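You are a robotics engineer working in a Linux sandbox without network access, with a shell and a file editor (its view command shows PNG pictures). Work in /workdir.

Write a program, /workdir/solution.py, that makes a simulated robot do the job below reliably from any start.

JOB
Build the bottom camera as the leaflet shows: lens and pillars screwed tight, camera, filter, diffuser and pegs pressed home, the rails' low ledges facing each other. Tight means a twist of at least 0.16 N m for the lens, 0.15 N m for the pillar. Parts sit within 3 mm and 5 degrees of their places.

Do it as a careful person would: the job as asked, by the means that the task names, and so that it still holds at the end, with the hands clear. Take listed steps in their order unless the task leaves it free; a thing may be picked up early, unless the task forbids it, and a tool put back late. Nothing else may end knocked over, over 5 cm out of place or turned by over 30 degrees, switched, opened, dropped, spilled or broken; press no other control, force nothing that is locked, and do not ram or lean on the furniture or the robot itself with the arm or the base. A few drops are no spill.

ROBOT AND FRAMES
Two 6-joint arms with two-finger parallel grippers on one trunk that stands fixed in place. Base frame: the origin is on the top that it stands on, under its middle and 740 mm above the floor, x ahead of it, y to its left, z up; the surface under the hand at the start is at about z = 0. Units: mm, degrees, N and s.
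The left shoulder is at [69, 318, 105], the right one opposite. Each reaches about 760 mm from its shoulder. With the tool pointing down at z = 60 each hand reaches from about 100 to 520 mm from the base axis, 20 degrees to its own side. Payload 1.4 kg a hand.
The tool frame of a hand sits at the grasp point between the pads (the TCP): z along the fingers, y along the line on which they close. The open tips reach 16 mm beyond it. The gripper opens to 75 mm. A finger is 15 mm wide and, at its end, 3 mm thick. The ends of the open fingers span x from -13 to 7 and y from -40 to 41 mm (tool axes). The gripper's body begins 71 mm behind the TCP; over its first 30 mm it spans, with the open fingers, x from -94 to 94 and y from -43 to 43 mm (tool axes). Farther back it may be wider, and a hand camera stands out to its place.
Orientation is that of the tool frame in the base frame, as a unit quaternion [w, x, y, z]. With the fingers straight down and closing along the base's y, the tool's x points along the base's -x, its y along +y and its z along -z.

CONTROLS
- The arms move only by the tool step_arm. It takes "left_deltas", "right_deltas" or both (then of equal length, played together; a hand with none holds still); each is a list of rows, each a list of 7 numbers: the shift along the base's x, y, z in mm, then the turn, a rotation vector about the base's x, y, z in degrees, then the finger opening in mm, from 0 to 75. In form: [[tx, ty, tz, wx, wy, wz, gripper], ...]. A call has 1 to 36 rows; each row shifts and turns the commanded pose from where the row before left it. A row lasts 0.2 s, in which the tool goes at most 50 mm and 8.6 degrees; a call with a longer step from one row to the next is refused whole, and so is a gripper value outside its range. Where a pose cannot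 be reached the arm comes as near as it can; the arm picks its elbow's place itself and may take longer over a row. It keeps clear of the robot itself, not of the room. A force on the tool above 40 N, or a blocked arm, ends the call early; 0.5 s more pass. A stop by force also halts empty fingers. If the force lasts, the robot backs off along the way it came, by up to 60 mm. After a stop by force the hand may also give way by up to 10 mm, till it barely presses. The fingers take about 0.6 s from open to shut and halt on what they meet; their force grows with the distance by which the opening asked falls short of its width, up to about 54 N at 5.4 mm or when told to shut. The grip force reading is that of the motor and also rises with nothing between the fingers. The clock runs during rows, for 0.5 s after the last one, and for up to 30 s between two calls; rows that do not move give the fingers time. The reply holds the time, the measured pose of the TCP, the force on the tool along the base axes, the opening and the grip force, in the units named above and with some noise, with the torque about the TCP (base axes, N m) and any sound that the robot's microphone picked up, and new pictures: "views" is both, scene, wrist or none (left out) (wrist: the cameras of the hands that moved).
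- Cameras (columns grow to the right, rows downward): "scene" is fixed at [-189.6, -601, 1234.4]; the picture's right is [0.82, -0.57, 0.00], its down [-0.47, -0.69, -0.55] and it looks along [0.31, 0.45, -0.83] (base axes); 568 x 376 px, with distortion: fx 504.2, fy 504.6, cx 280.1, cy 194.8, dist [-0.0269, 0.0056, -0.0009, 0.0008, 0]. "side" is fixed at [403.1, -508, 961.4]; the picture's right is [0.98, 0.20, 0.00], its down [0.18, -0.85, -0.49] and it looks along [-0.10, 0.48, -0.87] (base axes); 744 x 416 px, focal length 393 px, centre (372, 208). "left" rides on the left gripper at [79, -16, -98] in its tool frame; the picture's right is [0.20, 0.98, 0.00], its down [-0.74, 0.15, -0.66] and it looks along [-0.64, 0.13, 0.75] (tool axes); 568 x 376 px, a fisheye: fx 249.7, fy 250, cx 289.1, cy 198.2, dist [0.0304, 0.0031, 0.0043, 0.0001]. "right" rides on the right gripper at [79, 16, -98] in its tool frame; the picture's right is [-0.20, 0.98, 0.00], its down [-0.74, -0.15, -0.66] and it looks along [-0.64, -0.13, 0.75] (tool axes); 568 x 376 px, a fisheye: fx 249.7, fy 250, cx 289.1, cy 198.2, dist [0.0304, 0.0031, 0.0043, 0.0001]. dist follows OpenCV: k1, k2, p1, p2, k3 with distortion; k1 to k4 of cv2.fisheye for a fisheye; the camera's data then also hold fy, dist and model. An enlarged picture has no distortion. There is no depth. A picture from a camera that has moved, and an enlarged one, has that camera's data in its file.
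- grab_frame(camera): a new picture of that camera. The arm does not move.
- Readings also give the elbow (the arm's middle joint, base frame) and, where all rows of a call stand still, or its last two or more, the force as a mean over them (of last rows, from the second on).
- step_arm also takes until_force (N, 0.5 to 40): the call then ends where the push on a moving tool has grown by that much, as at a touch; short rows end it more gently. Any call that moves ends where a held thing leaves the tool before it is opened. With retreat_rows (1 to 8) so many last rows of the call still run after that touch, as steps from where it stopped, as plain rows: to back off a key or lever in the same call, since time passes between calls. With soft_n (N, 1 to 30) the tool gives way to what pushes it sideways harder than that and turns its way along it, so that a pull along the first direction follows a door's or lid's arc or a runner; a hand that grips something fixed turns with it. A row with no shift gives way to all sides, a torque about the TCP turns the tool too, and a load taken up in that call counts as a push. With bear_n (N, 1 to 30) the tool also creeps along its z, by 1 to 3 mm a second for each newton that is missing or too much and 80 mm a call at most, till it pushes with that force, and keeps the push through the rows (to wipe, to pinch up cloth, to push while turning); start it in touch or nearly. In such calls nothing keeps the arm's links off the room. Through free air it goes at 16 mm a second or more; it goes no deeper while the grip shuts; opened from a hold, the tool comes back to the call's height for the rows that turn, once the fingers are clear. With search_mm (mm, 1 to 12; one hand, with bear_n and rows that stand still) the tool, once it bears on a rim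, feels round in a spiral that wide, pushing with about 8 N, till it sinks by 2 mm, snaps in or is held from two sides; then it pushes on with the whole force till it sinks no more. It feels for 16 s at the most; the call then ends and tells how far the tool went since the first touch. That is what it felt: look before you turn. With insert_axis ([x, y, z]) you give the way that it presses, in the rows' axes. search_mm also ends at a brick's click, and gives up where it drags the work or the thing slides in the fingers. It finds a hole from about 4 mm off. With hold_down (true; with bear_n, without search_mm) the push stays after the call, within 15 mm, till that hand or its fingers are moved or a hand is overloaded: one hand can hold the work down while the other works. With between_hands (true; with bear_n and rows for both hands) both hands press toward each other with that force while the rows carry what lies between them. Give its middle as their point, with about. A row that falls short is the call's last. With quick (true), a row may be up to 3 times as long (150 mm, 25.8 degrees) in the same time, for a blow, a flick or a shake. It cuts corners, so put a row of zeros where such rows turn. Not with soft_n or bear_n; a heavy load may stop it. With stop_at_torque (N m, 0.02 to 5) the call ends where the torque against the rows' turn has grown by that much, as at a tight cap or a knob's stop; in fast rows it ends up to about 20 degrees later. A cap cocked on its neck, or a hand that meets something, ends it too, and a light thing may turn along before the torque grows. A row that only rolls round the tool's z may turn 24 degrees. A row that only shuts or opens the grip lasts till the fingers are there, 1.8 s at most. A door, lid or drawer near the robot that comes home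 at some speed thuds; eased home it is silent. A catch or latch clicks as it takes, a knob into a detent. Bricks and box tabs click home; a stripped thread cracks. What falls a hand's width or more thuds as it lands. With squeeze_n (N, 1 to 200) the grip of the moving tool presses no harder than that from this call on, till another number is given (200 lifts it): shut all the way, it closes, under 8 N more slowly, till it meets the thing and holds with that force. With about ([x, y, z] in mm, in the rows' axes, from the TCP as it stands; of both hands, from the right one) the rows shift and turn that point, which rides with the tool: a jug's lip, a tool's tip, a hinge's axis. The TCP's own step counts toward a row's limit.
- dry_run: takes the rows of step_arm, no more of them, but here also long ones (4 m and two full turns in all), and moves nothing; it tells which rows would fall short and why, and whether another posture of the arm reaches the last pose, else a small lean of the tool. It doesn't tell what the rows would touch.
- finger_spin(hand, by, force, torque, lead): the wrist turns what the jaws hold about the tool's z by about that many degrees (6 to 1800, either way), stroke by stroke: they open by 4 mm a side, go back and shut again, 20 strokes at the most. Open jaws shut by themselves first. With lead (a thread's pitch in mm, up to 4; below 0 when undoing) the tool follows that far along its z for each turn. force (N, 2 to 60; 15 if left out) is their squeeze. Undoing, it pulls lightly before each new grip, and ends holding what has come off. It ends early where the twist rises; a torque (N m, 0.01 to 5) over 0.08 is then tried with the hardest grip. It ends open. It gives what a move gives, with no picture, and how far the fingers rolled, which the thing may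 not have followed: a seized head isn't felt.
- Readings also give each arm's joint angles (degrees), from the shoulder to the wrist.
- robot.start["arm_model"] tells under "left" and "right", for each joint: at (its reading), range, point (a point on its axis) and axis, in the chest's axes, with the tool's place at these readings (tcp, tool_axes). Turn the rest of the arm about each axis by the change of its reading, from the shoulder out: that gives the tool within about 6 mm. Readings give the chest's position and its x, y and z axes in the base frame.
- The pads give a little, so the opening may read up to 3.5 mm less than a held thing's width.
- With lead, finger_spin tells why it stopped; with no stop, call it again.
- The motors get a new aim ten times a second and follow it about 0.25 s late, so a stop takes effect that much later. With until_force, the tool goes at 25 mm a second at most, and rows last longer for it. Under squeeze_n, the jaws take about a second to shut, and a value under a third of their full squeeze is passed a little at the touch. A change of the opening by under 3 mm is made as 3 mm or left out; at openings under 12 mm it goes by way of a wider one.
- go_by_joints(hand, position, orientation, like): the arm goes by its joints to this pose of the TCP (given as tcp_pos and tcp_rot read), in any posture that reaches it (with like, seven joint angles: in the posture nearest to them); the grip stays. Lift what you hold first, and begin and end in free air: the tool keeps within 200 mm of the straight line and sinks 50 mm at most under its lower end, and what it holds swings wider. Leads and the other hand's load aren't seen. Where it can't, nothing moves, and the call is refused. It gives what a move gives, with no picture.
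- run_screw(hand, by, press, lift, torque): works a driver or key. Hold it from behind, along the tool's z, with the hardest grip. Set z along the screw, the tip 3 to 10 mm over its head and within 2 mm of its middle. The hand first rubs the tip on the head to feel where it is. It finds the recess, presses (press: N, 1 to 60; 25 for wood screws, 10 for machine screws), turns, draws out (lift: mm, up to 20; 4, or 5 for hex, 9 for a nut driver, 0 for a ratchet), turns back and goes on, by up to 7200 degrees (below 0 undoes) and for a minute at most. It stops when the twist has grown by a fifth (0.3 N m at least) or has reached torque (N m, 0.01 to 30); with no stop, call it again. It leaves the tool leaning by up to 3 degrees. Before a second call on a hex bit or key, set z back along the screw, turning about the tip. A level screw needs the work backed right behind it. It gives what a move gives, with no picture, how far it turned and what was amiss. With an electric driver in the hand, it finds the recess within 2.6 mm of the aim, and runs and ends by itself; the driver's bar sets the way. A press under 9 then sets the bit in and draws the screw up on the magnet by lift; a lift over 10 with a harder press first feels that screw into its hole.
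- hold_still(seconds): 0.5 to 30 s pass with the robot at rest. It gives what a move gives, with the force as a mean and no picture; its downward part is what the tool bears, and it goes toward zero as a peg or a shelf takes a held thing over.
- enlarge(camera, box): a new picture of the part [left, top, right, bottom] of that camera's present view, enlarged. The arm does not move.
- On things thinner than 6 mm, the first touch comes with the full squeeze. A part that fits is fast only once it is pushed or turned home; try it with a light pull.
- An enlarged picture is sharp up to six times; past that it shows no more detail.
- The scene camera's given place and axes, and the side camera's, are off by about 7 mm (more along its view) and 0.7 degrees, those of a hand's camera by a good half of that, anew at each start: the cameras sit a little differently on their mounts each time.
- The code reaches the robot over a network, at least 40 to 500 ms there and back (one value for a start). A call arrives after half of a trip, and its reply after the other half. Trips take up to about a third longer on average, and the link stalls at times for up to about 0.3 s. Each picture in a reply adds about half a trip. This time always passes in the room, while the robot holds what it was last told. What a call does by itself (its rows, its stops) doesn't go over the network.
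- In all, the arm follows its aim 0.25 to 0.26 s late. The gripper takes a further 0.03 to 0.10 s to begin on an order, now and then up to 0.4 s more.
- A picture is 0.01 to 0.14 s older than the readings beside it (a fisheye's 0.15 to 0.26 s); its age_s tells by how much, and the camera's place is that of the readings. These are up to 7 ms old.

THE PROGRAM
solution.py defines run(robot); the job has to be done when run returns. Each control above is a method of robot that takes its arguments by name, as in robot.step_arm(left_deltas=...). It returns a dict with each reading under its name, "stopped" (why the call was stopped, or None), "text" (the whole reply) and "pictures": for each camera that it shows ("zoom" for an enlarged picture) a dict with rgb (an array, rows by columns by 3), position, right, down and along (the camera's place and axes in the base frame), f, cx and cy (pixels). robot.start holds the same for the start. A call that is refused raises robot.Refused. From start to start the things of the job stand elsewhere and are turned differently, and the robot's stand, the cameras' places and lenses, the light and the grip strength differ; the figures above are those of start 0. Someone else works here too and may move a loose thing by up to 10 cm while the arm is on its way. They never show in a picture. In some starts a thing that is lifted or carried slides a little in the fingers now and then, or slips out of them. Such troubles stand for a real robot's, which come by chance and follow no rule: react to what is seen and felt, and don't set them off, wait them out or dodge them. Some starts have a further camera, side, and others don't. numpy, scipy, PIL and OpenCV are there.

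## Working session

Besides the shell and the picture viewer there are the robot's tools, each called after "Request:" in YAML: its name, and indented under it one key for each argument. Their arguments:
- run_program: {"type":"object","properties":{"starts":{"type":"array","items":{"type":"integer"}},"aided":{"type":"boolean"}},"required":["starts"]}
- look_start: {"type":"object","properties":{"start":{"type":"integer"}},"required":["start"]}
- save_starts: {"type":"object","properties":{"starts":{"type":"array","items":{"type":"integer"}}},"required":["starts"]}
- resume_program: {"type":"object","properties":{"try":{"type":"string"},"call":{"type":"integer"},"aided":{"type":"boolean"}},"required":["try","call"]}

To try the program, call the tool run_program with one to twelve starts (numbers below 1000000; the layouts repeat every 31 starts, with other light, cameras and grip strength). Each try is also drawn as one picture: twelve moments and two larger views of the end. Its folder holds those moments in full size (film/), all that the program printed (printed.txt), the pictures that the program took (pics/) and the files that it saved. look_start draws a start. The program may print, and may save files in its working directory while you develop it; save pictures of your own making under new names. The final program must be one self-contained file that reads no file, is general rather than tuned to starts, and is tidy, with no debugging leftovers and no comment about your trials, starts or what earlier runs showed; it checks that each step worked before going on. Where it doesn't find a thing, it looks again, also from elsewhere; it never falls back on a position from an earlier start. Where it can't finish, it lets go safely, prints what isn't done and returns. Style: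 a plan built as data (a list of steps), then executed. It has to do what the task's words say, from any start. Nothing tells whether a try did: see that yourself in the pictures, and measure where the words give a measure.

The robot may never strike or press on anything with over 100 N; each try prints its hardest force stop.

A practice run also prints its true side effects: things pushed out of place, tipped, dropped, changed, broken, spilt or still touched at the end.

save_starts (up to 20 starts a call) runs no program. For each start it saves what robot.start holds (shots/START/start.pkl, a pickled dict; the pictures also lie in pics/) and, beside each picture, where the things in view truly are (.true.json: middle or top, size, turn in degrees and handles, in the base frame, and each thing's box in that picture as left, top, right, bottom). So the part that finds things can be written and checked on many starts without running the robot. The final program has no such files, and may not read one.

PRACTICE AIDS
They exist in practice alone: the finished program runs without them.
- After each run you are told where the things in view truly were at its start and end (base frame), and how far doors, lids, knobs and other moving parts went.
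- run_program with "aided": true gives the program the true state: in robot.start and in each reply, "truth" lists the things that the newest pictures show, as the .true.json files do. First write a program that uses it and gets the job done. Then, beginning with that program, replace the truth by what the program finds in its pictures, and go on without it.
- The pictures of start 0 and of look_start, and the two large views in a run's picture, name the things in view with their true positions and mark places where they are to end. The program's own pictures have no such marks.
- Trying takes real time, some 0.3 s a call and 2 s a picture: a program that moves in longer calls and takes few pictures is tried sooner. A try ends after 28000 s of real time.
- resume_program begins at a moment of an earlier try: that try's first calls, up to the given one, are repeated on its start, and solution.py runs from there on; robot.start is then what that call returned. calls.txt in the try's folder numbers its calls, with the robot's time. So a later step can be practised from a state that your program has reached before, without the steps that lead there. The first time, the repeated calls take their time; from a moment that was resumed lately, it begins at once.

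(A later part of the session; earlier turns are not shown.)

```bash
cd /workdir/dev; cat src/3_vision.py src/4_arm.py
```

```text
# ---------------------------------------------------------------- estimation

class Unknown:
    """Six numbers of the filter's state: a pose within a parent, or six joint offsets."""

    def __init__(self, state, value, sigma, parent=None):
        self.state, self.value, self.parent = state, value, parent
        self.index = slice(len(state.covariance), len(state.covariance) + 6)
        state.unknowns.append(self)
        state.covariance = np.pad(state.covariance, (0, 6))
        self.loosen(sigma)

    def spread(self, sigma):
        """The covariance that goes with six standard deviations."""
        return np.diag(np.square(sigma))

    def loosen(self, sigma, keep=1):
        """Keeps a share of the present uncertainty and adds to it."""
        covariance = self.state.covariance
        covariance[self.index] *= keep
        covariance[:, self.index] *= keep
        covariance[self.index, self.index] += self.spread(sigma)

    def reset(self, value, sigma, parent=None):
        self.value, self.parent = value, parent
        self.loosen(sigma, 0)

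    def nudge(self, d):
        self.value = self.value + d if self.value.ndim == 1 else nudged(self.value, d)

    @property
    def pose(self):
        return self.parent.pose @ self.value if self.parent else self.value

    def jacobian(self):
        """How the state moves this frame, as a motion of the base frame."""
        outer = self.parent.pose if self.parent else np.eye(4)
        J = self.parent.jacobian() if self.parent else np.zeros((6, len(self.state.covariance)))
        J[:, self.index] += adjoint(outer @ pose(self.value[:3, 3]))
        return J


class State:
    """An error-state Kalman filter."""

    def __init__(self):
        self.unknowns, self.covariance = [], np.zeros((0, 0))

    @contextmanager
    def undone(self):
        """Whatever is added or learnt within this block is forgotten after it."""
        unknowns, covariance = [(each, each.value) for each in self.unknowns], self.covariance.copy()
        yield
        self.unknowns, self.covariance = [each for each, _ in unknowns], covariance
        for each, value in unknowns:
            each.value = value

    def relative(self, camera, part):
        """A part's pose in a camera, with Jacobian and covariance in the part's own axes."""
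        J = adjoint(inv(part.pose)) @ (part.jacobian() - camera.jacobian())
        return inv(camera.pose) @ part.pose, J, J @ self.covariance @ J.T

    def update(self, J, information, pull, noise):
        """Takes in the likelihood exp(pull.d - d.information.d / 2), blurred by noise, of d = J x."""
        blur = inv(np.eye(6) + information @ noise)
        information, pull, cross = blur @ information, blur @ pull, self.covariance @ J.T
        gain = cross @ inv(np.eye(6) + information @ J @ cross)
        self.covariance -= gain @ information @ cross.T
        self.covariance = (self.covariance + self.covariance.T) / 2
        change = gain @ pull
        for unknown in self.unknowns:
            unknown.nudge(change[unknown.index])


@dataclass
class Fit:
    """A shape's pose in a camera, as its edges in one picture tell it."""
    pose: np.ndarray
    points: np.ndarray  # the shape's edge points that are in view
    hits: np.ndarray    # from 0 to 1: how well each of them lies on an edge in the picture
    share: float        # what share of all its edge points they are
    information: np.ndarray
    pull: np.ndarray
    surprise: float     # squared distance from the expected pose, in standard deviations

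    @property
    def quality(self):
        return self.hits.mean()

    def evidence(self, rival, detail):
        """What the edge points that two fits don't share say for this one and against its rival."""
        apart = norm(self.points[:, None] - rival.points, axis=2) > detail
        return (self.hits[apart.all(1)] - 0.45).sum() - (rival.hits[apart.all(0)] - 0.45).sum()


def contrast(gradient, colour_weight):
    grey = gradient.mean(-1, keepdims=True)
    return np.sqrt(grey[..., 0] ** 2 + colour_weight * ((gradient - grey) ** 2).sum(-1))


class View:
    """One picture of a hand's camera, whole (fisheye) or enlarged (pinhole)."""

    def __init__(self, picture):
        self.rgb, self.maps = picture["rgb"], {}
        self.size = np.array(self.rgb.shape[1::-1])
        self.focal = np.array([picture["f"], picture.get("fy", picture["f"])])
        self.centre = np.array([picture["cx"], picture["cy"]])
        self.fisheye = list(picture["dist"]) if picture.get("model") == "fisheye" else None
        self.read_pose = from_axes(*(picture[key] for key in ("position", "right", "down", "along")))
        self.image = cv2.GaussianBlur(np.sqrt(self.rgb.astype(np.float32) * 160 + 400), (0, 0), 0.8)

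    def pixels(self, points):
        if self.fisheye is None:
            return points[..., :2] / np.maximum(points[..., 2:], 1e-3) * self.focal + self.centre
        angle = np.arctan2(norm(points[..., :2], axis=-1), points[..., 2])
        bent = angle * np.polyval([*self.fisheye[::-1], 1], angle ** 2)
        return unit(points[..., :2]) * bent[..., None] * self.focal + self.centre

    def rays(self, uv):
        """The inverse of pixels()."""
        flat, angles = (uv - self.centre) / self.focal, np.linspace(0, 1.5, 60)
        if self.fisheye is None:
            return unit(np.c_[flat, np.ones(len(flat))])
        angle = np.interp(norm(flat, axis=-1), angles * np.polyval([*self.fisheye[::-1], 1], angles ** 2), angles)
        return np.concatenate([unit(flat) * np.sin(angle)[..., None], np.cos(angle)[..., None]], -1)

    def shows(self, points, border=4):
        uv = self.pixels(points)
        return (unit(points)[..., 2] > 0.45) & ((uv > border) & (uv < self.size - 1 - border)).all(-1)

    def project_edges(self, T, points, along):
        """Pixels and pixel normals of edge points."""
        uv = self.pixels(apply(T, points))
        tangent = unit(self.pixels(apply(T, points + 0.1 * along)) - uv)
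        return uv, tangent[..., ::-1] * (1, -1)

    def edge_jacobian(self, T, points, uv, normals):
        moved = self.pixels(apply(T @ motion(0.01 * np.eye(6)), points))
        return ((moved - uv) * normals).sum(-1).T / 0.01

    def edges_across(self, uv, normals, reach):
        """Offsets and strengths of the three clearest picture edges along each normal."""
        steps = np.arange(-reach - 2, reach + 3)
        lines = uv[:, None] + steps[:, None] * normals[:, None]
        sideways = normals[:, None, ::-1] * (1, -1)
        profile = sum(cv2.remap(self.image, (lines + k * sideways).astype(np.float32), None,
                                cv2.INTER_LINEAR, borderMode=cv2.BORDER_REPLICATE) for k in (-2, 0, 2))
        slope = contrast((profile[:, 2:] - profile[:, :-2]) / 6, 4)
        before, here, after = slope[:, :-2], slope[:, 1:-1], slope[:, 2:]
        strength = np.where((here >= before) & (here > after) & (here > 1.2), here, 0)
        offset = steps[2:-2] + (before - after) / np.minimum(before - 2 * here + after, -1e-6) / 2
        best = np.argsort(-strength, axis=1)[:, :3]
        return (np.take_along_axis(np.where(strength > 0, offset, 1e3), best, 1),
                np.take_along_axis(strength, best, 1))

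    def stripes(self, T, radius, z0, z1):
        """How clearly a cylinder at T shows lines along it, between two heights."""
        points = radius * unit(inv(T)[:3, 3] * (1, 1, 0)) + np.outer(np.linspace(z0, z1, 9), EZ)
        reach = int(radius / 2 * self.focal[0] / norm(T[:3, 3])) + 1
        return np.log1p(self.edges_across(*self.project_edges(T, points, EZ), reach)[1][:, 2].mean())

    def edge_maps(self, scale):
        """Blurred maps of the edges of eight directions, in a picture scaled down."""
        if scale in self.maps:
            return self.maps[scale]
        image = cv2.resize(self.image, None, fx=scale, fy=scale, interpolation=cv2.INTER_AREA)
        dx, dy = cv2.Sobel(image, -1, 1, 0) / 8, cv2.Sobel(image, -1, 0, 1) / 8
        slopes = [contrast(dx * np.cos(a) + dy * np.sin(a), 25) for a in np.arange(8) * np.pi / 8]
        maps = np.array([np.clip((slopes[k] - slopes[k - 4] - 1) / 6, 0, 1) for k in range(8)], np.float32)
        maps = np.array([cv2.GaussianBlur(m, (0, 0), 1.2) for m in maps])
        maps[:, [0, -1]] = maps[:, :, [0, -1]] = 0
        self.maps[scale] = maps
        return maps

    def search(self, T, covariance, points, along, spread):
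        """A few poses near T that put the edge points on picture edges; a random search."""
        scale = 2 ** min(0, round(2 * np.log2(max(5 / spread, 0.7 * norm(T[:3, 3]) / self.focal[0]))) / 2)
        maps, root = self.edge_maps(scale), np.linalg.cholesky(covariance)
        pick = RANDOM.permutation(len(points))[:70]
        best = np.zeros((1, 6))
        for count, width in ((1200, 1.2), (700, 0.4), (400, 0.15)):
            tried = best[RANDOM.integers(len(best), size=count)] + width * RANDOM.normal(size=(count, 6))
            tried[:len(best)] = best
            uv, normals = self.project_edges(T @ motion(tried @ root.T), points[pick], along[pick])
            direction = np.round(np.arctan2(normals[..., 1], normals[..., 0]) * 8 / np.pi).astype(int) % 8
            u, v = ((uv + 0.5) * scale).astype(int).clip(0, np.array(maps.shape[:0:-1]) - 1).transpose(2, 0, 1)
            score = maps[direction, v, u].mean(1) - 0.001 * (tried ** 2).sum(1)
            best = tried[np.argsort(-score)[:20]]
        return list(T @ motion(best[[0, 2, 8]] @ root.T)), 2.5 / scale

    def fit(self, shape, expected, covariance, hidden):
        """Fits a shape near an expected pose; hidden() masks points that other things cover."""
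        def visible(T):
            points, along = shape.edges(inv(T)[:3, 3], self.focal[0])
            shown = self.shows(apply(T, points))
            shown[shown] = ~hidden(apply(T, points[shown]))
            return points[shown], along[shown], shown.mean()

        def refine(T, reach):
            for reach in np.ceil([reach + tolerance, reach / 2 + tolerance, 2 + tolerance]).astype(int):
                points, along, share = visible(T)
                if len(points) < 12:
                    return None
                uv, normals = self.project_edges(T, points, along)
                offsets, strengths = self.edges_across(uv, normals, reach)
                J, so_far = self.edge_jacobian(T, points, uv, normals), twist(inv(expected) @ T)
                d, rows = np.zeros(6), np.arange(len(points))
                for width in np.geomspace(reach, max(reach / 4, tolerance), 5):
                    misses = (offsets - (J @ d)[:, None]) / width
                    weights = np.minimum(strengths / 6, 1) / (1 + misses ** 2) ** 2
                    chosen = weights.argmax(1)
                    weight, offset = weights[rows, chosen] / width ** 2, offsets[rows, chosen]
                    information, pull = J.T @ (J * weight[:, None]), J.T @ (weight * offset)
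                    d = np.linalg.solve(information + prior, pull - prior @ so_far)
                T = T @ motion(d)
            on_edge = np.abs(offsets - (J @ d)[:, None]) < tolerance
            hits = (on_edge * np.minimum(strengths / 3, 1)).max(1)
            return Fit(T, apply(T, points), hits, share, information, pull + information @ so_far,
                       (so_far + d) @ prior @ (so_far + d))

        points, along, _ = visible(expected)
        if len(points) < 12:
            return None
        covariance = covariance + 0.01 * np.eye(6)
        prior = inv(covariance)
        tolerance = 0.6 + 0.12 * self.focal[0] / norm(expected[:3, 3])
        J = self.edge_jacobian(expected, points, *self.project_edges(expected, points, along))
        spread = np.sqrt(((J @ covariance) * J).sum(1).mean())
        fits = [refine(expected, min(2.5 * spread, 10))]
        for _ in range((1 if self.fisheye else 3) if spread > 2.5 else 0):
            starts, reach = self.search(expected, covariance, points, along, spread)
            fits += [refine(T, reach) for T in starts]
            if any(fit and fit.quality > 0.58 for fit in fits):
                break
        return max(filter(None, fits), key=lambda fit: fit.quality - 0.002 * fit.surprise, default=None)


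# ---------------------------------------------------------------- arms

class Linkage:
    """Closed-form kinematics of one arm as its motors read it.

    Its six angles are: heading, upper arm's elevation, elbow, wrist pitch, wrist side tilt, roll."""

    # Points of the hand, in the tool frame, that the robot keeps off the arms' feet and the upper link.
    HAND = np.array([(x, side * y, z) for side in (-1, 1) for x, y, z in (
        (-85, 48, -59), (-44, 48, -59), (-4, 48, -59), (-5, 36, 10), (-40, 30, -35), (81, 19, -119), (67, 19, -144))])
    FOOT_MARGINS = np.tile((25, 25, 25, 16, 22, 39, 39), 2)

    def __init__(self, model, chest):
        joints = [i for i, axis in enumerate(model["axis"]) if any(axis)]
        points = np.array(model["point"])[joints] + chest
        axes = unit(np.array(model["axis"])[joints])
        tool = from_axes(np.add(model["tcp"], chest), *model["tool_axes"])
        reach = np.linalg.lstsq(np.c_[axes[4], -axes[5]], points[5] - points[4], rcond=None)[0][0]
        wrist = points[4] + reach * axes[4]
        self.foot, self.wrist = points[0] * (1, 1, 0), apply(inv(tool), wrist)
        self.shoulder = np.array([norm((points[1] - points[0])[:2]), points[1, 2]])
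        self.lengths = norm(np.diff([*points[1:4], wrist], axis=0), axis=1)
        jogged = pose(points) @ pose(turn=axes) @ pose(-points) @ tool
        signs = np.sign(np.diag(self.angles(jogged) - self.angles(tool)))
        travel = np.array(model["range"])[joints].T - np.array(model["at"])[joints]
        self.low, self.high = np.sort(self.angles(tool) + signs * travel, axis=0)

    def angles(self, T):
        """Inverse kinematics; NaN beyond the arm's length."""
        upper, fore, last = self.lengths
        R = T[..., :3, :3]
        x, y, z = np.moveaxis(T[..., :3, 3] + R @ self.wrist - self.foot, -1, 0)
        heading = np.arctan2(y, x)
        cos, sin = np.cos(heading)[..., None], np.sin(heading)[..., None]
        out, across = cos * R[..., 0, :] + sin * R[..., 1, :], cos * R[..., 1, :] - sin * R[..., 0, :]
        pitch = np.arctan2(out[..., 2], -R[..., 2, 2])
        ahead = np.hypot(x, y) - last * np.sin(pitch) - self.shoulder[0]
        above = z + last * np.cos(pitch) - self.shoulder[1]
        span, slope = np.hypot(ahead, above), np.arctan2(above, ahead)
        with np.errstate(invalid="ignore"):
            a = slope + np.arccos((upper ** 2 + span ** 2 - fore ** 2) / (2 * upper * span))
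            b = slope - np.arccos((fore ** 2 + span ** 2 - upper ** 2) / (2 * fore * span))
        side, roll = np.arcsin(across[..., 2].clip(-1, 1)), np.arctan2(across[..., 0], across[..., 1])
        return np.degrees(np.stack([heading, a, b - a, pitch - b, side, roll], -1))

    def joints(self, angles):
        """Places of shoulder, elbow, wrist pitch joint, wrist, and of the motor ahead of the wrist."""
        heading, lengths = np.radians(angles[..., :1]), np.r_[self.lengths, 60]
        slopes = np.radians(np.cumsum(angles[..., 1:4], -1)[..., [0, 1, 2, 2]] - (0, 0, 90, 0))
        ahead, above = (start + np.cumsum(np.insert(lengths * f(slopes), 0, 0, -1), -1)
                        for start, f in zip(self.shoulder, (np.cos, np.sin)))
        return self.foot + np.stack([ahead * np.cos(heading), ahead * np.sin(heading), above], -1)

    def tool(self, angles):
        """Forward kinematics."""
        T = turned(EZ, angles[..., 0]) @ turned(EY, -angles[..., 1:4].sum(-1)) \
            @ turned(EX, angles[..., 4]) @ turned(EY, 180) @ turned(EZ, angles[..., 5])
        T[..., :3, 3] = self.joints(angles)[..., 3, :] - T[..., :3, :3] @ self.wrist
        return T

    def within(self, angles):
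        return angles.clip(self.low + 1.5, self.high - 1.5)

    def own_gap(self, angles):
        """How far the hand stays from the arm itself and from the other's foot, and the wrist from over the foot."""
        hand, joints = apply(self.tool(angles), self.HAND), self.joints(angles)
        from_shoulder, upper = hand - joints[:, :1], unit(joints[:, 1:2] - joints[:, :1])
        along = (from_shoulder * upper).sum(-1, keepdims=True).clip(0, self.lengths[0])
        to_upper = norm(from_shoulder - along * upper, axis=-1) - 68
        to_feet = [norm((np.abs(hand - foot) - (31, 100, 51)).clip(0), axis=-1) - self.FOOT_MARGINS
                   for foot in (self.foot, self.foot * (1, -1, 1))]
        ahead = ((joints[:, 3] - self.foot) * turned(EZ, angles[:, 0])[:, :3, 0]).sum(1)
        return np.minimum(np.min([to_upper, *to_feet], (0, 2)), (ahead - 80) / 3)

    def slack(self, angles):
        """Degrees left to the nearest joint limit or a stretched elbow, or the own gap if that is less."""
        room = np.minimum(np.minimum(angles - self.low, self.high - angles).min(-1), -angles[..., 2] - 20)
        room = np.array(np.nan_to_num(room, nan=-99))
        possible = room > -10
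        if possible.any():
            room[possible] = np.minimum(room[possible], self.own_gap(angles[possible]))
        return room


class Arm:
    """One arm with its hand and camera. Poses are true ones; angles are those of the motors."""

    DEAD_BAND = np.array([0.4, 0.8, 0.8, 0.7, 0.6, 0.6])     # what friction holds a joint back by
    STIFFNESS = np.array([80, 80, 80, 10, 10, 10])           # N m a radian
    LOCAL_ERROR = np.array([0.8, 0.8, 0.8, 0.25, 0.25, 0.25])
    FULL_SQUEEZE = 200

    def __init__(self, cell, side):
        robot, state = cell.robot, cell.state
        self.cell, self.robot, self.side = cell, robot, side
        self.linkage = Linkage(robot.start["arm_model"][side], robot.start["chest position"])
        self.reply, self.held, self.grasp, self.grip = robot.start, None, None, 75.0
        self.shunned = np.zeros((0, 6))     # postures in which something went wrong
        self.aim = self.read_pose()
        self.angles = self.linkage.angles(self.aim)
        self.lead, self.sag = np.zeros((2, 6))
        self.lens = View(robot.start["pictures"][side])
        self.read_camera = inv(self.aim) @ self.lens.read_pose
        self.mount = Unknown(state, pose(self.linkage.foot), (12, 9, 6, 1, 1, 1.5))
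        self.offsets = Unknown(state, np.zeros(6), (0.1, 1.5, 1.5, 4, 3, 3))
        self.local = Unknown(state, np.eye(4), self.LOCAL_ERROR)
        self.camera_place = Unknown(state, self.read_camera, (8, 5, 8, 0.5, 0.5, 0.5), self)

    # The model

    def reading(self, name):
        return np.array(self.reply[f"{self.side}_{name}"])

    def read_pose(self):
        w, x, y, z = self.reading("tcp_rot")
        return pose(self.reading("tcp_pos"), Rotation.from_quat([x, y, z, w]).as_rotvec(degrees=True))

    def placing(self):
        return self.mount.value @ pose(-self.linkage.foot)

    def tool(self, angles):
        return self.placing() @ self.linkage.tool(angles + self.offsets.value) @ self.local.value

    def solve(self, T):
        return self.linkage.angles(inv(self.placing()) @ T @ inv(self.local.value)) - self.offsets.value

    @property
    def pose(self):
        return self.tool(self.angles)

    def jacobian(self):
        J, T = self.mount.jacobian(), self.pose
        jogs = inv(T) @ self.tool(self.angles + 0.01 * np.eye(6))
        J[:, self.offsets.index] = adjoint(T) @ np.array([twist(jog) for jog in jogs]).T / 0.01
        J[:, self.local.index] = adjoint(T)
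        return J

    def moved_to(self, read_pose):
        """Takes a new reading; what the model misses locally fades with the way gone."""
        angles = self.linkage.angles(read_pose)
        way = norm(angles - self.angles)
        keep = np.exp(-way / 40 - 0.06 * min(way, 1))
        self.local.value = motion(keep * twist(self.local.value))
        self.local.loosen(self.LOCAL_ERROR * np.sqrt(1 - keep ** 2), keep)
        self.angles = angles

    def limbs(self, angles):
        """Centres and radii of balls along the links."""
        joints = self.linkage.joints(angles + self.offsets.value)
        along = np.r_[0.6:2:0.2, 2, 2.5, 3.5, 4]
        blend = np.array([np.interp(along, range(5), row) for row in np.eye(5)]).T
        return apply(self.placing(), blend @ joints), np.where(along < 3, 42.0, 35.0)

    def gaps(self, angles, obstacles, opening, load=None):
        """Least gaps of the fingers (with the balls of a load), and of the rest of the arm."""
        T, fingers = self.tool(angles), Fingers(opening).balls()
        camera = apply(self.camera_place.value, np.array([(-8, 0, -11), (8, 0, -11)]))
        body = np.vstack([Fingers.BODY, np.c_[camera, (18, 18)]])
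        near = obstacles.gaps(apply(T, fingers[:, :3]), fingers[:, 3], floor=-1)
        if load is not None:
            near = np.minimum(near, obstacles.gaps(apply(T, load[:, :3]), load[:, 3]))
        places = apply(T, body[:, :3])
        far = obstacles.gaps(places, body[:, 3], floor=np.where(obstacles.bench.is_bare(places), 0, 14))
        return near, np.minimum(far, obstacles.gaps(*self.limbs(angles)))

    # Motion

    def call(self, control, **arguments):
        self.reply = getattr(self.robot, control)(**arguments)
        for sound in re.findall("snap|pop", " ".join(re.findall("(?m)^heard.*", self.reply["text"]))):
            self.cell.loose = max(0, self.cell.loose + (1 if sound == "pop" else -1))
        self.moved_to(self.read_pose())
        return self.reply

    def send(self, aims, **options):
        """Plays one row for each aim; if the call is cut short, tells why."""
        for first in range(0, len(aims), 36):
            rows = []
            for aim in aims[first:first + 36]:
                rows.append([*map(float, difference(aim, self.aim)), float(self.grip)])
                self.aim = aim
            reply = self.call("step_arm", **{f"{self.side}_deltas": rows}, **options)
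            fault = re.search(r"leant on something|short by (?!0\.0 mm)[^)]*", reply["text"])
            if reply["stopped"] or fault:
                self.aim = self.read_pose()
                return reply["stopped"] or fault[0]
            if "out of reach" in reply["text"]:     # only the turn fell short; the robot keeps the place
                self.aim = from_axes(self.aim[:3, 3], *self.read_pose()[:3, :3].T)
        return None

    def give(self, angles, force):
        """How far the joints give under a downward force on what the hand holds."""
        point = apply(self.held.value, self.held.shape.bounds()[0]) if self.held else 14 * EZ
        heights = apply(self.tool(angles + 0.01 * np.eye(7, 6)), point[None])[:, 0, 2]
        return -force * (heights[:6] - heights[6]) / 0.01 * np.degrees(1) ** 2 / 1000 / self.STIFFNESS

    def follow(self, way, speed=30, rest=2, push=0, gently=False):
        """Takes the joints through postures, by at most speed mm a row, pushing down with a force.

        The aim leads each joint by what friction, the load and the push take of it; gently, the
        lead of a joint that turns round changes by and by."""
        aims, start = [], self.linkage.angles(self.aim)
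        push -= self.held.kind.weight if self.held else 0
        for before, posture in zip([self.angles, *way], way):
            step = posture - before
            self.lead = np.where(np.abs(step) > 0.12, np.sign(step) * self.DEAD_BAND, self.lead)
            if gently:
                self.lead = np.clip(step / 0.25, -1, 1) * self.DEAD_BAND
            end = self.linkage.within(posture + self.lead + self.sag + self.give(posture, push))
            fine = self.linkage.tool(np.linspace(start, end, 9))
            steps = np.array([difference(b, a) for a, b in zip(fine, fine[1:])])
            rows = 8 * max(norm(steps[:, :3], axis=1).max() / speed, norm(steps[:, 3:], axis=1).max() / 8)
            rows = int(max(rows, np.abs(end - start).max() / 10)) + 1
            aims += list(self.linkage.tool(np.linspace(start, end, rows + 1)[1:]))
            start = end
        if reason := self.send(aims + aims[-1:] * rest):
            raise Trouble("the arm was stopped: " + reason)

    def glide(self, T, speed=12, **options):
        """Moves the tool along a straight line."""
        d = difference(T, self.pose)
        count = int(max(norm(d[:3]) / 12, norm(d[3:]) / 6)) + 1
        way = self.solve(nudged(self.pose, np.outer(np.arange(1, count + 1) / count, d)))
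        if self.linkage.slack(way).min() < -2:
            raise Trouble("a straight move is out of reach")
        self.follow(way, speed, **options)

    def come_down(self, target, point, rise):
        """Comes down on a pose, and learns by how much the joints miss it.

        Friction makes small moves jump, so all joints first back off, rocking round a point."""
        goal, pivot = self.solve(target), pose(point)
        rocks = np.c_[np.tile(rise * EZ, (8, 1)), list(itertools.product((-3, 3), repeat=3))]
        backs = self.solve(nudged(target @ pivot, rocks) @ inv(pivot))
        rising = np.nan_to_num(self.solve(raised(target, rise)) - goal)
        play = np.nan_to_num(np.abs(backs - goal) / self.DEAD_BAND).min(1)
        against = ((backs - goal) * rising * (np.abs(rising) > 0.1) < 0).sum(1)
        out = backs[np.argmax(play - against + self.linkage.slack(backs).clip(None, 2))]
        if min(self.linkage.slack(goal), self.linkage.slack(out)) < -1:
            raise Trouble("the place is out of reach")
        self.follow([out, out, (out + goal) / 2, goal], 6)
        self.sag += (goal - self.angles) * (0.5 if self.sag.any() else 0.8)
        if np.abs(self.sag).max() > 2:
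            self.renew_aim()

    def renew_aim(self):
        """Sets the robot's aim to where the hand is; for free air, when the aim is in doubt."""
        aim = self.linkage.tool(self.linkage.within(self.angles))
        self.lead, self.sag = np.zeros((2, 6))
        x, y, z, w = map(float, Rotation.from_matrix(aim[:3, :3]).as_quat())
        with suppress(self.robot.Refused):
            self.call("go_by_joints", hand=self.side, position=aim[:3, 3].tolist(), orientation=[w, x, y, z])
            self.aim = aim

    def set_grip(self, opening, squeeze=FULL_SQUEEZE):
        self.grip = min(opening, 75)
        self.send([self.aim] * 3, squeeze_n=squeeze)
        return float(self.reading("grip_width"))

    def picture(self, points=None):
        """The camera's whole view, or an enlarged part of it round the given points."""
        if points is None:
            view = View(self.robot.grab_frame(camera=self.side)["pictures"][self.side])
        else:
            uv = self.lens.pixels(apply(inv(self.camera_place.pose), points))
            half = np.clip(np.ptp(uv, axis=0).max() / 2 + 12, 60, 180)
            middle = np.clip((uv.min(0) + uv.max(0)) / 2, half, self.lens.size - half)
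            box = [*map(float, middle - half), *map(float, middle + half)]
            view = View(self.robot.enlarge(camera=self.side, box=box)["pictures"]["zoom"])
        self.moved_to(view.read_pose @ inv(self.read_camera))
        return view
```

```bash
cd /workdir/dev; cat src/5_parts.py src/6_world.py
```

```text
# ---------------------------------------------------------------- parts

@dataclass(eq=False)
class Grasp:
    tool: np.ndarray    # the tool's pose in the part's frame
    width: float
    cost: float
    mounts: bool        # whether the part can be mounted while held so


def grasps(centre, width, tilts, depth=6, yaws=(0,), mount_tilt=30, cost=0):
    """Grasps that close on centre, depth beyond the TCP, leaning about the closing line."""
    return [Grasp(pose(centre) @ turned(EZ, yaw) @ turned(EY, 180 - tilt) @ pose((0, 0, -depth)),
                  width, cost + min(abs(tilt), abs(abs(tilt) - 90)) / 30, abs(tilt) <= mount_tilt)
            for yaw in yaws for tilt in tilts]


def collar_grasps():
    """Grasps of the plate, the better the more of the base the hand's camera sees past its edge."""
    found = grasps((0, 0, 12), 50, UPRIGHT_TILTS + (38,), 11, range(0, 180, 15))
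    for grasp in found:
        overhang = (np.abs(apply(grasp.tool, np.array([79, 0, -98]))[:2]) - (84, 66)).max()
        grasp.cost += np.clip(15 - overhang, 0, 20) / 10
    return found


def skews(height, *angles):
    """Poses that lean both ways about a part's x axis, which is across the closing line."""
    return tuple(pose(height * EZ) @ turned(EX, angle) @ pose(-height * EZ)
                 for angle in (0, *angles, *np.negative(angles)))


def lying(radius):
    return pose((0, 0, radius), (0, 90, 0))


@dataclass(eq=False)
class Kind:
    name: str
    shape: Shape
    colour: tuple = ()  # least and greatest tints, see Scan
    symmetry: int = 2   # how many turns about z leave it the same; ROUND for any
    weight: float = 0
    grasps: list = ()
    rests: list = (pose(),)     # how it can lie on the table; the first is how it is laid out
    top: tuple = ()     # height of the face that the fingertips press on, and their opening
    skews: tuple = skews(0)     # how far off it may lie for the closing fingers to put it straight
    marks: object = None        # points that show its colour, if not all of it does
    knurl: tuple = ()           # radius and heights of a knurled stretch that tells its ends apart
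    detail: float = 3.3         # by how much, at the least, edges differ that tell its ends apart

    @property
    def turns(self):
        return turned(EZ, np.arange(self.symmetry) * 360 / self.symmetry)

    def resembles(self, other):
        lows, highs = zip(self.colour, other.colour)
        return (np.max(lows, 0) < np.min(highs, 0)).all()

    def probes(self, rest):
        """The middle of a thing at rest, and from there points that show its colour and points round it."""
        middle = apply(rest, self.shape.centroid())
        body = apply(rest, self.shape.scatter()) - middle
        around = body * (1 + (32, 32, 0) / np.ptp(body, axis=0))
        beside = ~self.shape.hides(apply(inv(rest), 1e5 * EZ), apply(inv(rest), around + middle), 3)
        return middle, body[:64] if self.marks is None else self.marks - middle, around[beside][:64]

    def either_way(self, T):
        """A pose and, where that is easily taken for it, the same turned end for end or crosswise."""
        middle = pose(apply(T, self.shape.centroid()))
        other = middle @ turned(EZ, 90 if self.symmetry == 2 else 180) @ inv(middle) @ T
        return [T, other] if self.symmetry <= 2 or 45 < lean(T) < 135 else [T]


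BARE = (-0.6, -0.035, -0.035), (0.3, 0.03, 0.03)
GREY = (-0.45, 0.03, 0.01), (1, 0.15, 0.15)
WHITE = (0.25, 0.03, -0.04), (1, 0.2, 0.15)
BLACK = (-3, -0.05, -0.05), (-0.65, 0.15, 0.15)
BLUE = (-3, -1, 0.22), (1, 0, 1.5)
RED = (-2, 0.3, -0.2), (1, 2, 0.15)
ORANGE = (-2, 0.25, -1.5), (1, 0.8, -0.08)
YELLOW = (-0.7, 0.12, -2), (1, 0.38, -0.5)
BRASS = (-2, 0.08, -0.9), (1, 0.34, -0.17)

ROUND = 24
UPRIGHT_TILTS = (0, 10, -10, 20, -20, 30, -30)
ANY_TILTS = UPRIGHT_TILTS + tuple(s * t for t in (40, 48, 55, 62, 75, 90, 105, 120) for s in (1, -1))
PEG_PLACES = [(x, 0, 6) for x in (-75, -25, 25, 75)]

BASE = Kind("base", base_shape(), GREY)
HOLDER = Kind("peg holder", holder_shape(), BLACK)
FULL_HOLDER = Kind("peg holder", holder_shape(PEG_PLACES), BRASS,
                   marks=np.vstack(apply(pose(PEG_PLACES), peg_shape().scatter()[:12])))
CAMERA = Kind("camera", camera_shape(), BLUE, 4, 1.5, grasps((0, 0, 24), 44, ANY_TILTS),
              [pose(), lying(22)], top=(45, 27))
LENS = Kind("lens", lens_shape(), BLACK, ROUND, 1, grasps((0, 0, 29), 34, ANY_TILTS, 7)
            + grasps((0, 0, 33), 34, (-44, -48), 9), [lying(17), pose()], top=(48, 23), skews=skews(29, 15, 30))
FILTER = Kind("filter", filter_shape(), ORANGE, ROUND, 0.2, grasps((0, 0, 7), 38, UPRIGHT_TILTS, 11), top=(12, 30))
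PILLAR = Kind("pillar", pillar_shape(), GREY, ROUND, 1,
              grasps((0, 0, 66), 26, UPRIGHT_TILTS, 4) + grasps((0, 0, 54), 26, ANY_TILTS[7:], 9, mount_tilt=0)
              + grasps((0, 0, 54), 26, (40, 55, 75, 105, 125), 12.5, mount_tilt=0, cost=2),
              [lying(13), pose()], skews=skews(54, 15, 30), knurl=(13, 59, 75))
PLATE = Kind("plate", plate_shape(), BLACK, 2, 2, collar_grasps(), [pose(12 * EZ), pose()])
LIGHT = Kind("ring light", light_shape(), RED, ROUND, 1.5, grasps((0, 36, 21), 20, UPRIGHT_TILTS, 8, (0, 180))
             + grasps((0, 35, 24), 22, (38, 44, 50), 11, (0, 180)))
DIFFUSER = Kind("diffuser", diffuser_shape(), WHITE, ROUND, 0.5,
                grasps((0, 33.7, 13), 25, UPRIGHT_TILTS + (38, 43, 47), 12, (0, 180)), top=(16, 60))
PEG = Kind("peg", peg_shape(), BRASS, ROUND, 0.6, grasps((0, 0, 42), 14, UPRIGHT_TILTS + (40, -40), 6, mount_tilt=40)
           + grasps((0, 0, 42), 14, ANY_TILTS[9:], 12, mount_tilt=75, cost=1),
           [lying(7), pose()], skews=skews(42, 15, 30), detail=0.5)
RAIL = Kind("rail", rail_shape(), YELLOW, 1, 0.5,
            [grasp for x in (0, -42, 42) for z, tilts in ((7, UPRIGHT_TILTS), (10.5, (38,)))
             for grasp in grasps((x, 0, z), 14, tilts, 11, (0, 180), mount_tilt=40, cost=abs(x) / 25)],
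            skews=skews(3, 5, 10))


def resting(shift, turn):
    """Standard deviations for a thing that lies flat."""
    return shift, shift, 0.15, 0.15, 0.15, turn


def loosely(kind):
    """Standard deviations for a thing that has only been seen as a patch of colour."""
    return (5, 5, 4, 3, 3, 5) if kind is PLATE else resting(10 if kind is FULL_HOLDER else 5, 7)


class Part(Unknown):
    """A thing whose pose is tracked: on the table, in a hand, or on the base."""

    def __init__(self, state, kind, T, sigma, parent=None):
        self.kind = kind
        super().__init__(state, T, sigma, parent)

    @property
    def shape(self):
        return self.kind.shape

    def spread(self, sigma):
        """In a hand the part turns about the pads, in a seat about its foot, else about its middle."""
        pivot = self.value[:3, 3] if self.parent else apply(self.value, self.shape.bounds()[0])
        pivot = 8 * EZ if isinstance(self.parent, Arm) else pivot
        root = adjoint(pose(pivot - self.value[:3, 3])) * sigma
        return root @ root.T

    def play(self):
        """By how much the part may move unseen, in steps: in a hand, on the assembly, or on the table."""
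        if isinstance(self.parent, Arm):
            return [(4, 0.4, 4, 1.5, 9, 4), (7, 2, 7, 12, 20, 12)]
        return [(1.5, 1.5, 3, 2.5, 2.5, 3) if self.parent else resting(7, 9)]

    @property
    def middle(self):
        return apply(self.pose, self.shape.bounds()[0])

    def outline(self):
        return apply(self.pose, self.shape.corners())


# ---------------------------------------------------------------- the cell

MIRROR = {"left": np.ones(6), "right": np.array([-1, 1, 1, 1, -1, -1])}


class Bench:
    """The table, with a map of where its bare top has been seen, and the leaflet on it.

    Its frame lies at the middle of the back edge, with x pointing into the wall behind it."""

    HALF = np.array([405, 650])
    GRID = np.moveaxis(np.mgrid[-600:1100:5, -1100:1100:5, 0:1], 0, -1)[:, :, 0].astype(float)

    def __init__(self):
        self.pose, self.bare = pose(750 * EX), np.zeros(self.GRID.shape[:2], bool)
        self.leaflet = None

    def is_on(self, points, T=None):
        return (np.abs(apply(inv(self.pose if T is None else T), points)[..., :2] + self.HALF * (1, 0))
                < self.HALF + 25).all(-1)

    def is_bare(self, points):
        cells = np.round((np.nan_to_num(points[..., :2]) - self.GRID[0, 0, :2]) / 5).astype(int)
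        return self.bare[tuple(np.moveaxis(cells.clip(0, np.subtract(self.bare.shape, 1)), -1, 0))]

    def note(self, scan):
        near = norm(self.GRID - scan.camera[:3, 3], axis=-1) < 750
        self.bare |= (scan.sample(scan.mask(BARE), self.GRID) > 0.7) & near & self.is_on(self.GRID)

    def best_pose(self, low, high, score):
        """The flat pose with the highest score, from ranges of x, y and turn in the bench's frame."""
        tried = RANDOM.uniform(low, high, (10000, 3))
        for width in (20, 8, 3, 0):
            poses = self.pose @ pose(tried * (1, 1, 0), tried * EZ)
            best = np.argsort(-score(poses))[:10]
            tried = (tried[best] + width * RANDOM.normal(size=(100, 1, 3)) * (1, 1, 0.15)).reshape(-1, 3)
        return poses[best[0]]

    def find_top(self, scan):
        """Places the table round all that a picture of the whole scene shows of its colour."""
        top = 2 * scan.mask(BARE) - scan.open
        seen = RANDOM.choice(self.GRID[scan.sample(top, self.GRID) > 0.5], 100)
        corners = np.array(CORNERS + CORNERS[:1]) * self.HALF
        rim = np.vstack([np.linspace(a, b, 20)[1:-1] for a, b in zip(corners, corners[1:])])
        inside, outside = (np.c_[rim * (1 + step / self.HALF) - self.HALF * (1, 0), 0 * rim[:, 0]] for step in (-20, 20))
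        self.pose = self.best_pose((-550, -700, -70), (150, 700, 70), lambda poses: 3 * self.is_on(seen, poses).mean(1)
                                   + (scan.sample(top, apply(poses, inside)).clip(0)
                                      * scan.sample(-top, apply(poses, outside)).clip(0)).mean(1))

    def find_leaflet(self):
        """Places the leaflet's lower edge by the gap that it leaves in the map."""
        front = [(0, y, 0) for y in range(-200, 201, 16)]
        rim = np.array(front + [(x, y, 0) for x in range(8, 100, 10) for y in (-211, 211)])
        outward = np.array([-EX] * len(front) + [-EY, EY] * 10)
        self.leaflet = self.best_pose((-290, -400, -20), (-110, 400, 20), lambda poses: sum(
            np.sign(step) * self.is_bare(apply(poses, rim + step * outward)).sum(1) for step in (-15, -5, 5, 15)))

    def things(self):
        """The wall and the leaflet; until that is seen, every place where it may stand."""
        foot, half = (self.pose @ pose(-250 * EX), 400) if self.leaflet is None else (self.leaflet, 216)
        return [(self.pose, Shape().solid((0, -2000, -2000), (2000, 2000, 2000))),
                (foot @ turned(EY, 28.5), Shape().solid((-8, -half, -80), (150, half, 315)))]


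class Cell:
    """What is known of the arms and of the things round them, and how it is kept up to date."""

    def __init__(self, robot):
        self.robot, self.state, self.bench = robot, State(), Bench()
        self.arms = [Arm(self, side) for side in ("left", "right")]
        self.parts = []
        self.wary = True        # whether things may lie about that are not known
        self.loose = 0          # press fits that are still to snap, or were heard to pop

    def add(self, kind, T, sigma, parent=None):
        self.parts.append(Part(self.state, kind, T, sigma, parent))
        return self.parts[-1]

    def the(self, kind):
        return next(part for part in self.parts if part.kind is kind)

    def things(self, without=()):
        """Poses and shapes of what stands on the bench, but for the parts named."""
        column = Shape().solid((-60, -60, 0), (60, 60, 150), True).solid((-40, -100, 0), (40, 100, 20))
        mast = Shape().solid((-55, -55, 0), (55, 55, 130), True).solid((-200, -40, 130), (35, 40, 900))
        return self.bench.things() + [(pose(), mast)] + [(arm.mount.value, column) for arm in self.arms] + [
            (part.pose, part.shape) for part in self.parts
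            if part not in without and not isinstance(part.parent, Arm)]

    def obstacles(self, arm, without=(), alone=False):
        """Everything that an arm must keep clear of; alone, as if the other arm made room."""
        posed = self.things(without)
        if self.wary:
            posed.append((pose(), Shape().solid((-2000, -2000, -2000), (2000, 2000, 80))))
        for other in self.arms:
            if other is not arm and not alone:
                hand = apply(other.pose, np.array([(0, 0, -20), (-44, 0, -75), (65, 0, -105), (-44, 0, -150)]))
                for centre in np.vstack([other.limbs(other.angles)[0], hand]):
                    posed.append((pose(centre), Shape().solid((-55,) * 3, (55,) * 3, True)))
        return Obstacles(posed, self.bench)

    def hidden(self, arm, points, without=(), margin=-0.3):
        """Which points, in the camera's frame, the fingers or the known parts hide, but for those named."""
        camera, eye = arm.camera_place.pose, arm.camera_place.value
        hidden = Fingers(float(arm.reading("grip_width"))).hides(eye[:3, 3], apply(eye, points), margin + 1)
        rays = unit(points)
        for part in self.parts:
            T, (middle, size) = inv(part.pose) @ camera, part.shape.bounds()
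            behind = ~hidden & (norm(np.cross(rays, apply(inv(T), middle)), axis=1) < size + margin)
            if part not in without and behind.any():
                hidden[behind] = part.shape.hides(T[:3, 3], apply(T, points[behind]), margin)
        return hidden

    def try_out(self, arm, view, kind, T, sigma, without=()):
        """Fits a thing that may lie at about T, learning nothing; gives quality, pose and fit."""
        with self.state.undone():
            part = Part(self.state, kind, T, sigma)
            fit = self.observe(arm, view, part, lambda points: self.hidden(arm, points, without), 0)
            return fit.quality * min(1, fit.share + 0.4) if fit else 0, part.pose, fit

    def observe(self, arm, view, part, hidden=None, least_quality=0.38, play=()):
        """Fits a part in a picture and, if that is convincing, learns from it.

        Where the fit is doubtful, it tries whether the part has moved by about play."""
        expected, J, covariance = self.state.relative(arm.camera_place, part)
        centre = part.shape.bounds()[0]
        ray = inv(expected)[:3, 3] - centre
        noise = np.diag([0.12, 0.12, 0.12, 0.3, 0.3, 0.3]) ** 2
        noise[:3, :3] += np.outer(ray, ray) * 0.003 ** 2
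        noise = adjoint(pose(centre)) @ noise @ adjoint(pose(centre)).T
        hidden = hidden or (lambda points: self.hidden(arm, points, [part]))
        fit = view.fit(part.shape, expected, covariance + noise, hidden)
        for sigma in play:
            if fit and (fit.quality < 0.55 or fit.surprise > 15):
                moved = J[:, part.index] @ part.spread(sigma) @ J[:, part.index].T
                other = view.fit(part.shape, expected, covariance + noise + moved, hidden)
                if other and other.quality > max(0.45, fit.quality + 0.1 - 0.005 * fit.surprise):
                    part.loosen(sigma)
                    fit = other
        if fit is None or fit.quality < least_quality or fit.surprise > 40:
            return None
        self.state.update(J, fit.information, fit.pull, noise)
        return fit

    def observe_rest(self, arm, view, without):
        """Fits the few parts that show largest in a picture."""
        to_camera = inv(arm.camera_place.pose)
        rest = [part for part in self.parts
                if part not in (arm.held, *without) and view.shows(apply(to_camera, part.middle))]
        rest.sort(key=lambda part: norm(apply(to_camera, part.middle)) / part.shape.bounds()[1])
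        for part in rest[:4]:
            self.observe(arm, view, part, least_quality=0.6)

    def look(self, arm, part, support=None):
        """Takes a close picture of a part, and of its seat on a support; tells how well the part fits."""
        outline = part.outline()
        view = arm.picture(np.vstack([outline, outline - 20 * EZ]) if support else outline)
        fit = self.observe(arm, view, part, play=part.play())
        if support:
            self.observe(arm, view, support, least_quality=0.45)
        self.observe_rest(arm, view, (part, support))
        return fit.quality if fit else 0

    def calibrate_hand(self, arm):
        """Finds how the camera sits on the hand from the outline of its fingers."""
        for opening in (75, 40):
            shape = Fingers(arm.set_grip(opening))
            fingers = Part(self.state, Kind("fingers", shape), np.eye(4), np.zeros(6), arm)
            view = arm.picture(apply(arm.pose, np.array([(0, -55, -10), (0, 55, -10)])))
            self.observe(arm, view, fingers, lambda points: np.zeros(len(points), bool))

    # Paths

    def load(self, arm):
        """Balls, in the tool frame, that fill what the hand holds."""
        if arm.held:
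            balls = arm.held.shape.balls()
            return np.c_[apply(arm.held.value, balls[:, :3]), balls[:, 3]]

    def vantage(self, arm, target, distance, anew=False):
        """A posture from which the arm's camera sees a point well; anew, from another side."""
        count = 1500
        camera = turned(EZ, RANDOM.uniform(-180, 180, count)) @ turned(EX, RANDOM.uniform(125, 180, count)) \
            @ turned(EZ, RANDOM.uniform(-180, 180, count))
        camera = pose(target) @ camera @ pose(np.outer(RANDOM.uniform(0.85, 1.3, count), -distance * EZ)) \
            @ turned(EX, -20)
        postures = arm.solve(camera @ inv(arm.camera_place.value))
        good = (arm.linkage.slack(postures) > 5) & (np.abs(postures[:, 4]) < 60)
        postures, sights = postures[good], unit(camera[good, :3, 3] - target)
        if not len(postures):
            return None
        gaps = np.minimum(*arm.gaps(postures, self.obstacles(arm), 75, self.load(arm)))
        cost = norm(postures - arm.angles, axis=1) + 1e6 * (gaps < 25)
        if anew:
            cost += 600 * (sights @ unit(arm.camera_place.pose[:3, 3] - target) - 0.7).clip(0)
        return postures[cost.argmin()] if cost.min() < 1e6 else None

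    def path(self, arm, goal):
        """Joint postures that lead an arm to a goal and keep clear of everything."""
        obstacles, start = self.obstacles(arm), arm.angles.copy()
        opening, load = float(arm.reading("grip_width")), self.load(arm)
        ends = np.array([start, goal])
        end_gaps = np.minimum(*arm.gaps(ends, obstacles, opening, load))
        end_places, slack = arm.tool(ends)[:, :3, 3], min(0, arm.linkage.slack(ends).min() - 1)

        def free(a, b):
            way = np.linspace(a, b, int(np.abs(b - a) @ (1, 1, 0.8, 0.6, 0.6, 0.3) / 2.5) + 2)
            places = arm.tool(way)[:, :3, 3]
            from_ends = norm(places[:, None] - end_places, axis=2)
            needed = np.minimum(25, (end_gaps - 2 + 0.2 * from_ends).min(1))
            return arm.linkage.slack(way).min() > slack and (np.min(arm.gaps(way, obstacles, opening, load), 0) > needed).all()

        return connect(start, goal, free, arm.linkage)[1:]

    def travel(self, arm, goal):
        """Takes an arm to a joint posture."""
        if arm.linkage.slack(goal[None])[0] < -2:
            raise Trouble("a place is out of reach")
        for tolerance in (2, 3, 5):
            arm.sag[:] = 0
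            arm.follow(np.repeat(self.path(arm, goal), 2, axis=0), 35, rest=1)
            if np.abs(arm.angles - goal).max() < tolerance:
                return
            self.robot.p('RENEW', arm.angles - goal)
            arm.renew_aim()
        raise Trouble("the arm doesn't get to where it is sent")

    def is_free(self, arm, posture):
        return np.min(arm.gaps(posture[None], self.obstacles(arm, alone=True), 75)) > 25

    def park(self, arm):
        postures = [MIRROR[arm.side] * (heading, 110, -100, 30, 0, 0) for heading in range(60, 141, 20)]
        posture = next((each for each in postures if self.is_free(arm, each)), postures[-1])
        if np.abs(arm.angles - posture).max() > 5:
            self.travel(arm, posture)
        arm.grasp = arm.held and arm.grasp

    def make_room(self, arm):
        self.park(self.arms[1 - self.arms.index(arm)])

    def visit(self, point, anew=False, distance=230):
        """Takes an arm to a good view of a point, if it can the nearer empty one, and returns it."""
        for arm in sorted(self.arms, key=lambda arm: (bool(arm.held), norm(arm.linkage.foot - point))):
            self.make_room(arm)
            for farther in (1, 1.3, 1.6):
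                posture = self.vantage(arm, point, farther * distance, anew)
                if posture is not None:
                    self.travel(arm, posture)
                    return arm
        raise Trouble("a place is out of sight")


def connect(start, goal, free, linkage):
    """A short chain of postures from start to goal with free links; grows a tree from each end."""
    if free(start, goal):
        return [start, goal]
    trees = [[[start]], [[goal]]]
    for attempt in range(1500):
        grown, other = trees[attempt % 2], trees[1 - attempt % 2]
        root = grown[RANDOM.integers(len(grown))]
        if attempt % 3:
            posture = root[-1] + RANDOM.uniform(0.3, 2) * RANDOM.normal((0, 8, 3, 0, 0, 0), (8, 8, 10, 14, 10, 14))
        else:
            posture = start + RANDOM.random(6) * (goal - start)
            posture[1:4] = RANDOM.normal(*(((100, -100, 45), 20), ((130, -85, 15), 7))[attempt // 6 % 2])
            root = min(grown, key=lambda chain: norm(chain[-1] - posture))
        if linkage.slack(posture) < 3 or abs(posture[4]) > 70 or not free(root[-1], posture):
            continue
        grown.append(root + [posture])
        for chain in sorted(other, key=lambda chain: norm(chain[-1] - posture))[:2]:
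            if free(posture, chain[-1]):
                way = (grown[-1] + chain[::-1])[::-1 if attempt % 2 else 1]
                short = [way[0]]
                while len(way) > 1:
                    way = way[next(i for i in range(len(way) - 1, 0, -1) if i == 1 or free(way[0], way[i])):]
                    short.append(way[0])
                return short
    raise Trouble("no free path")
```

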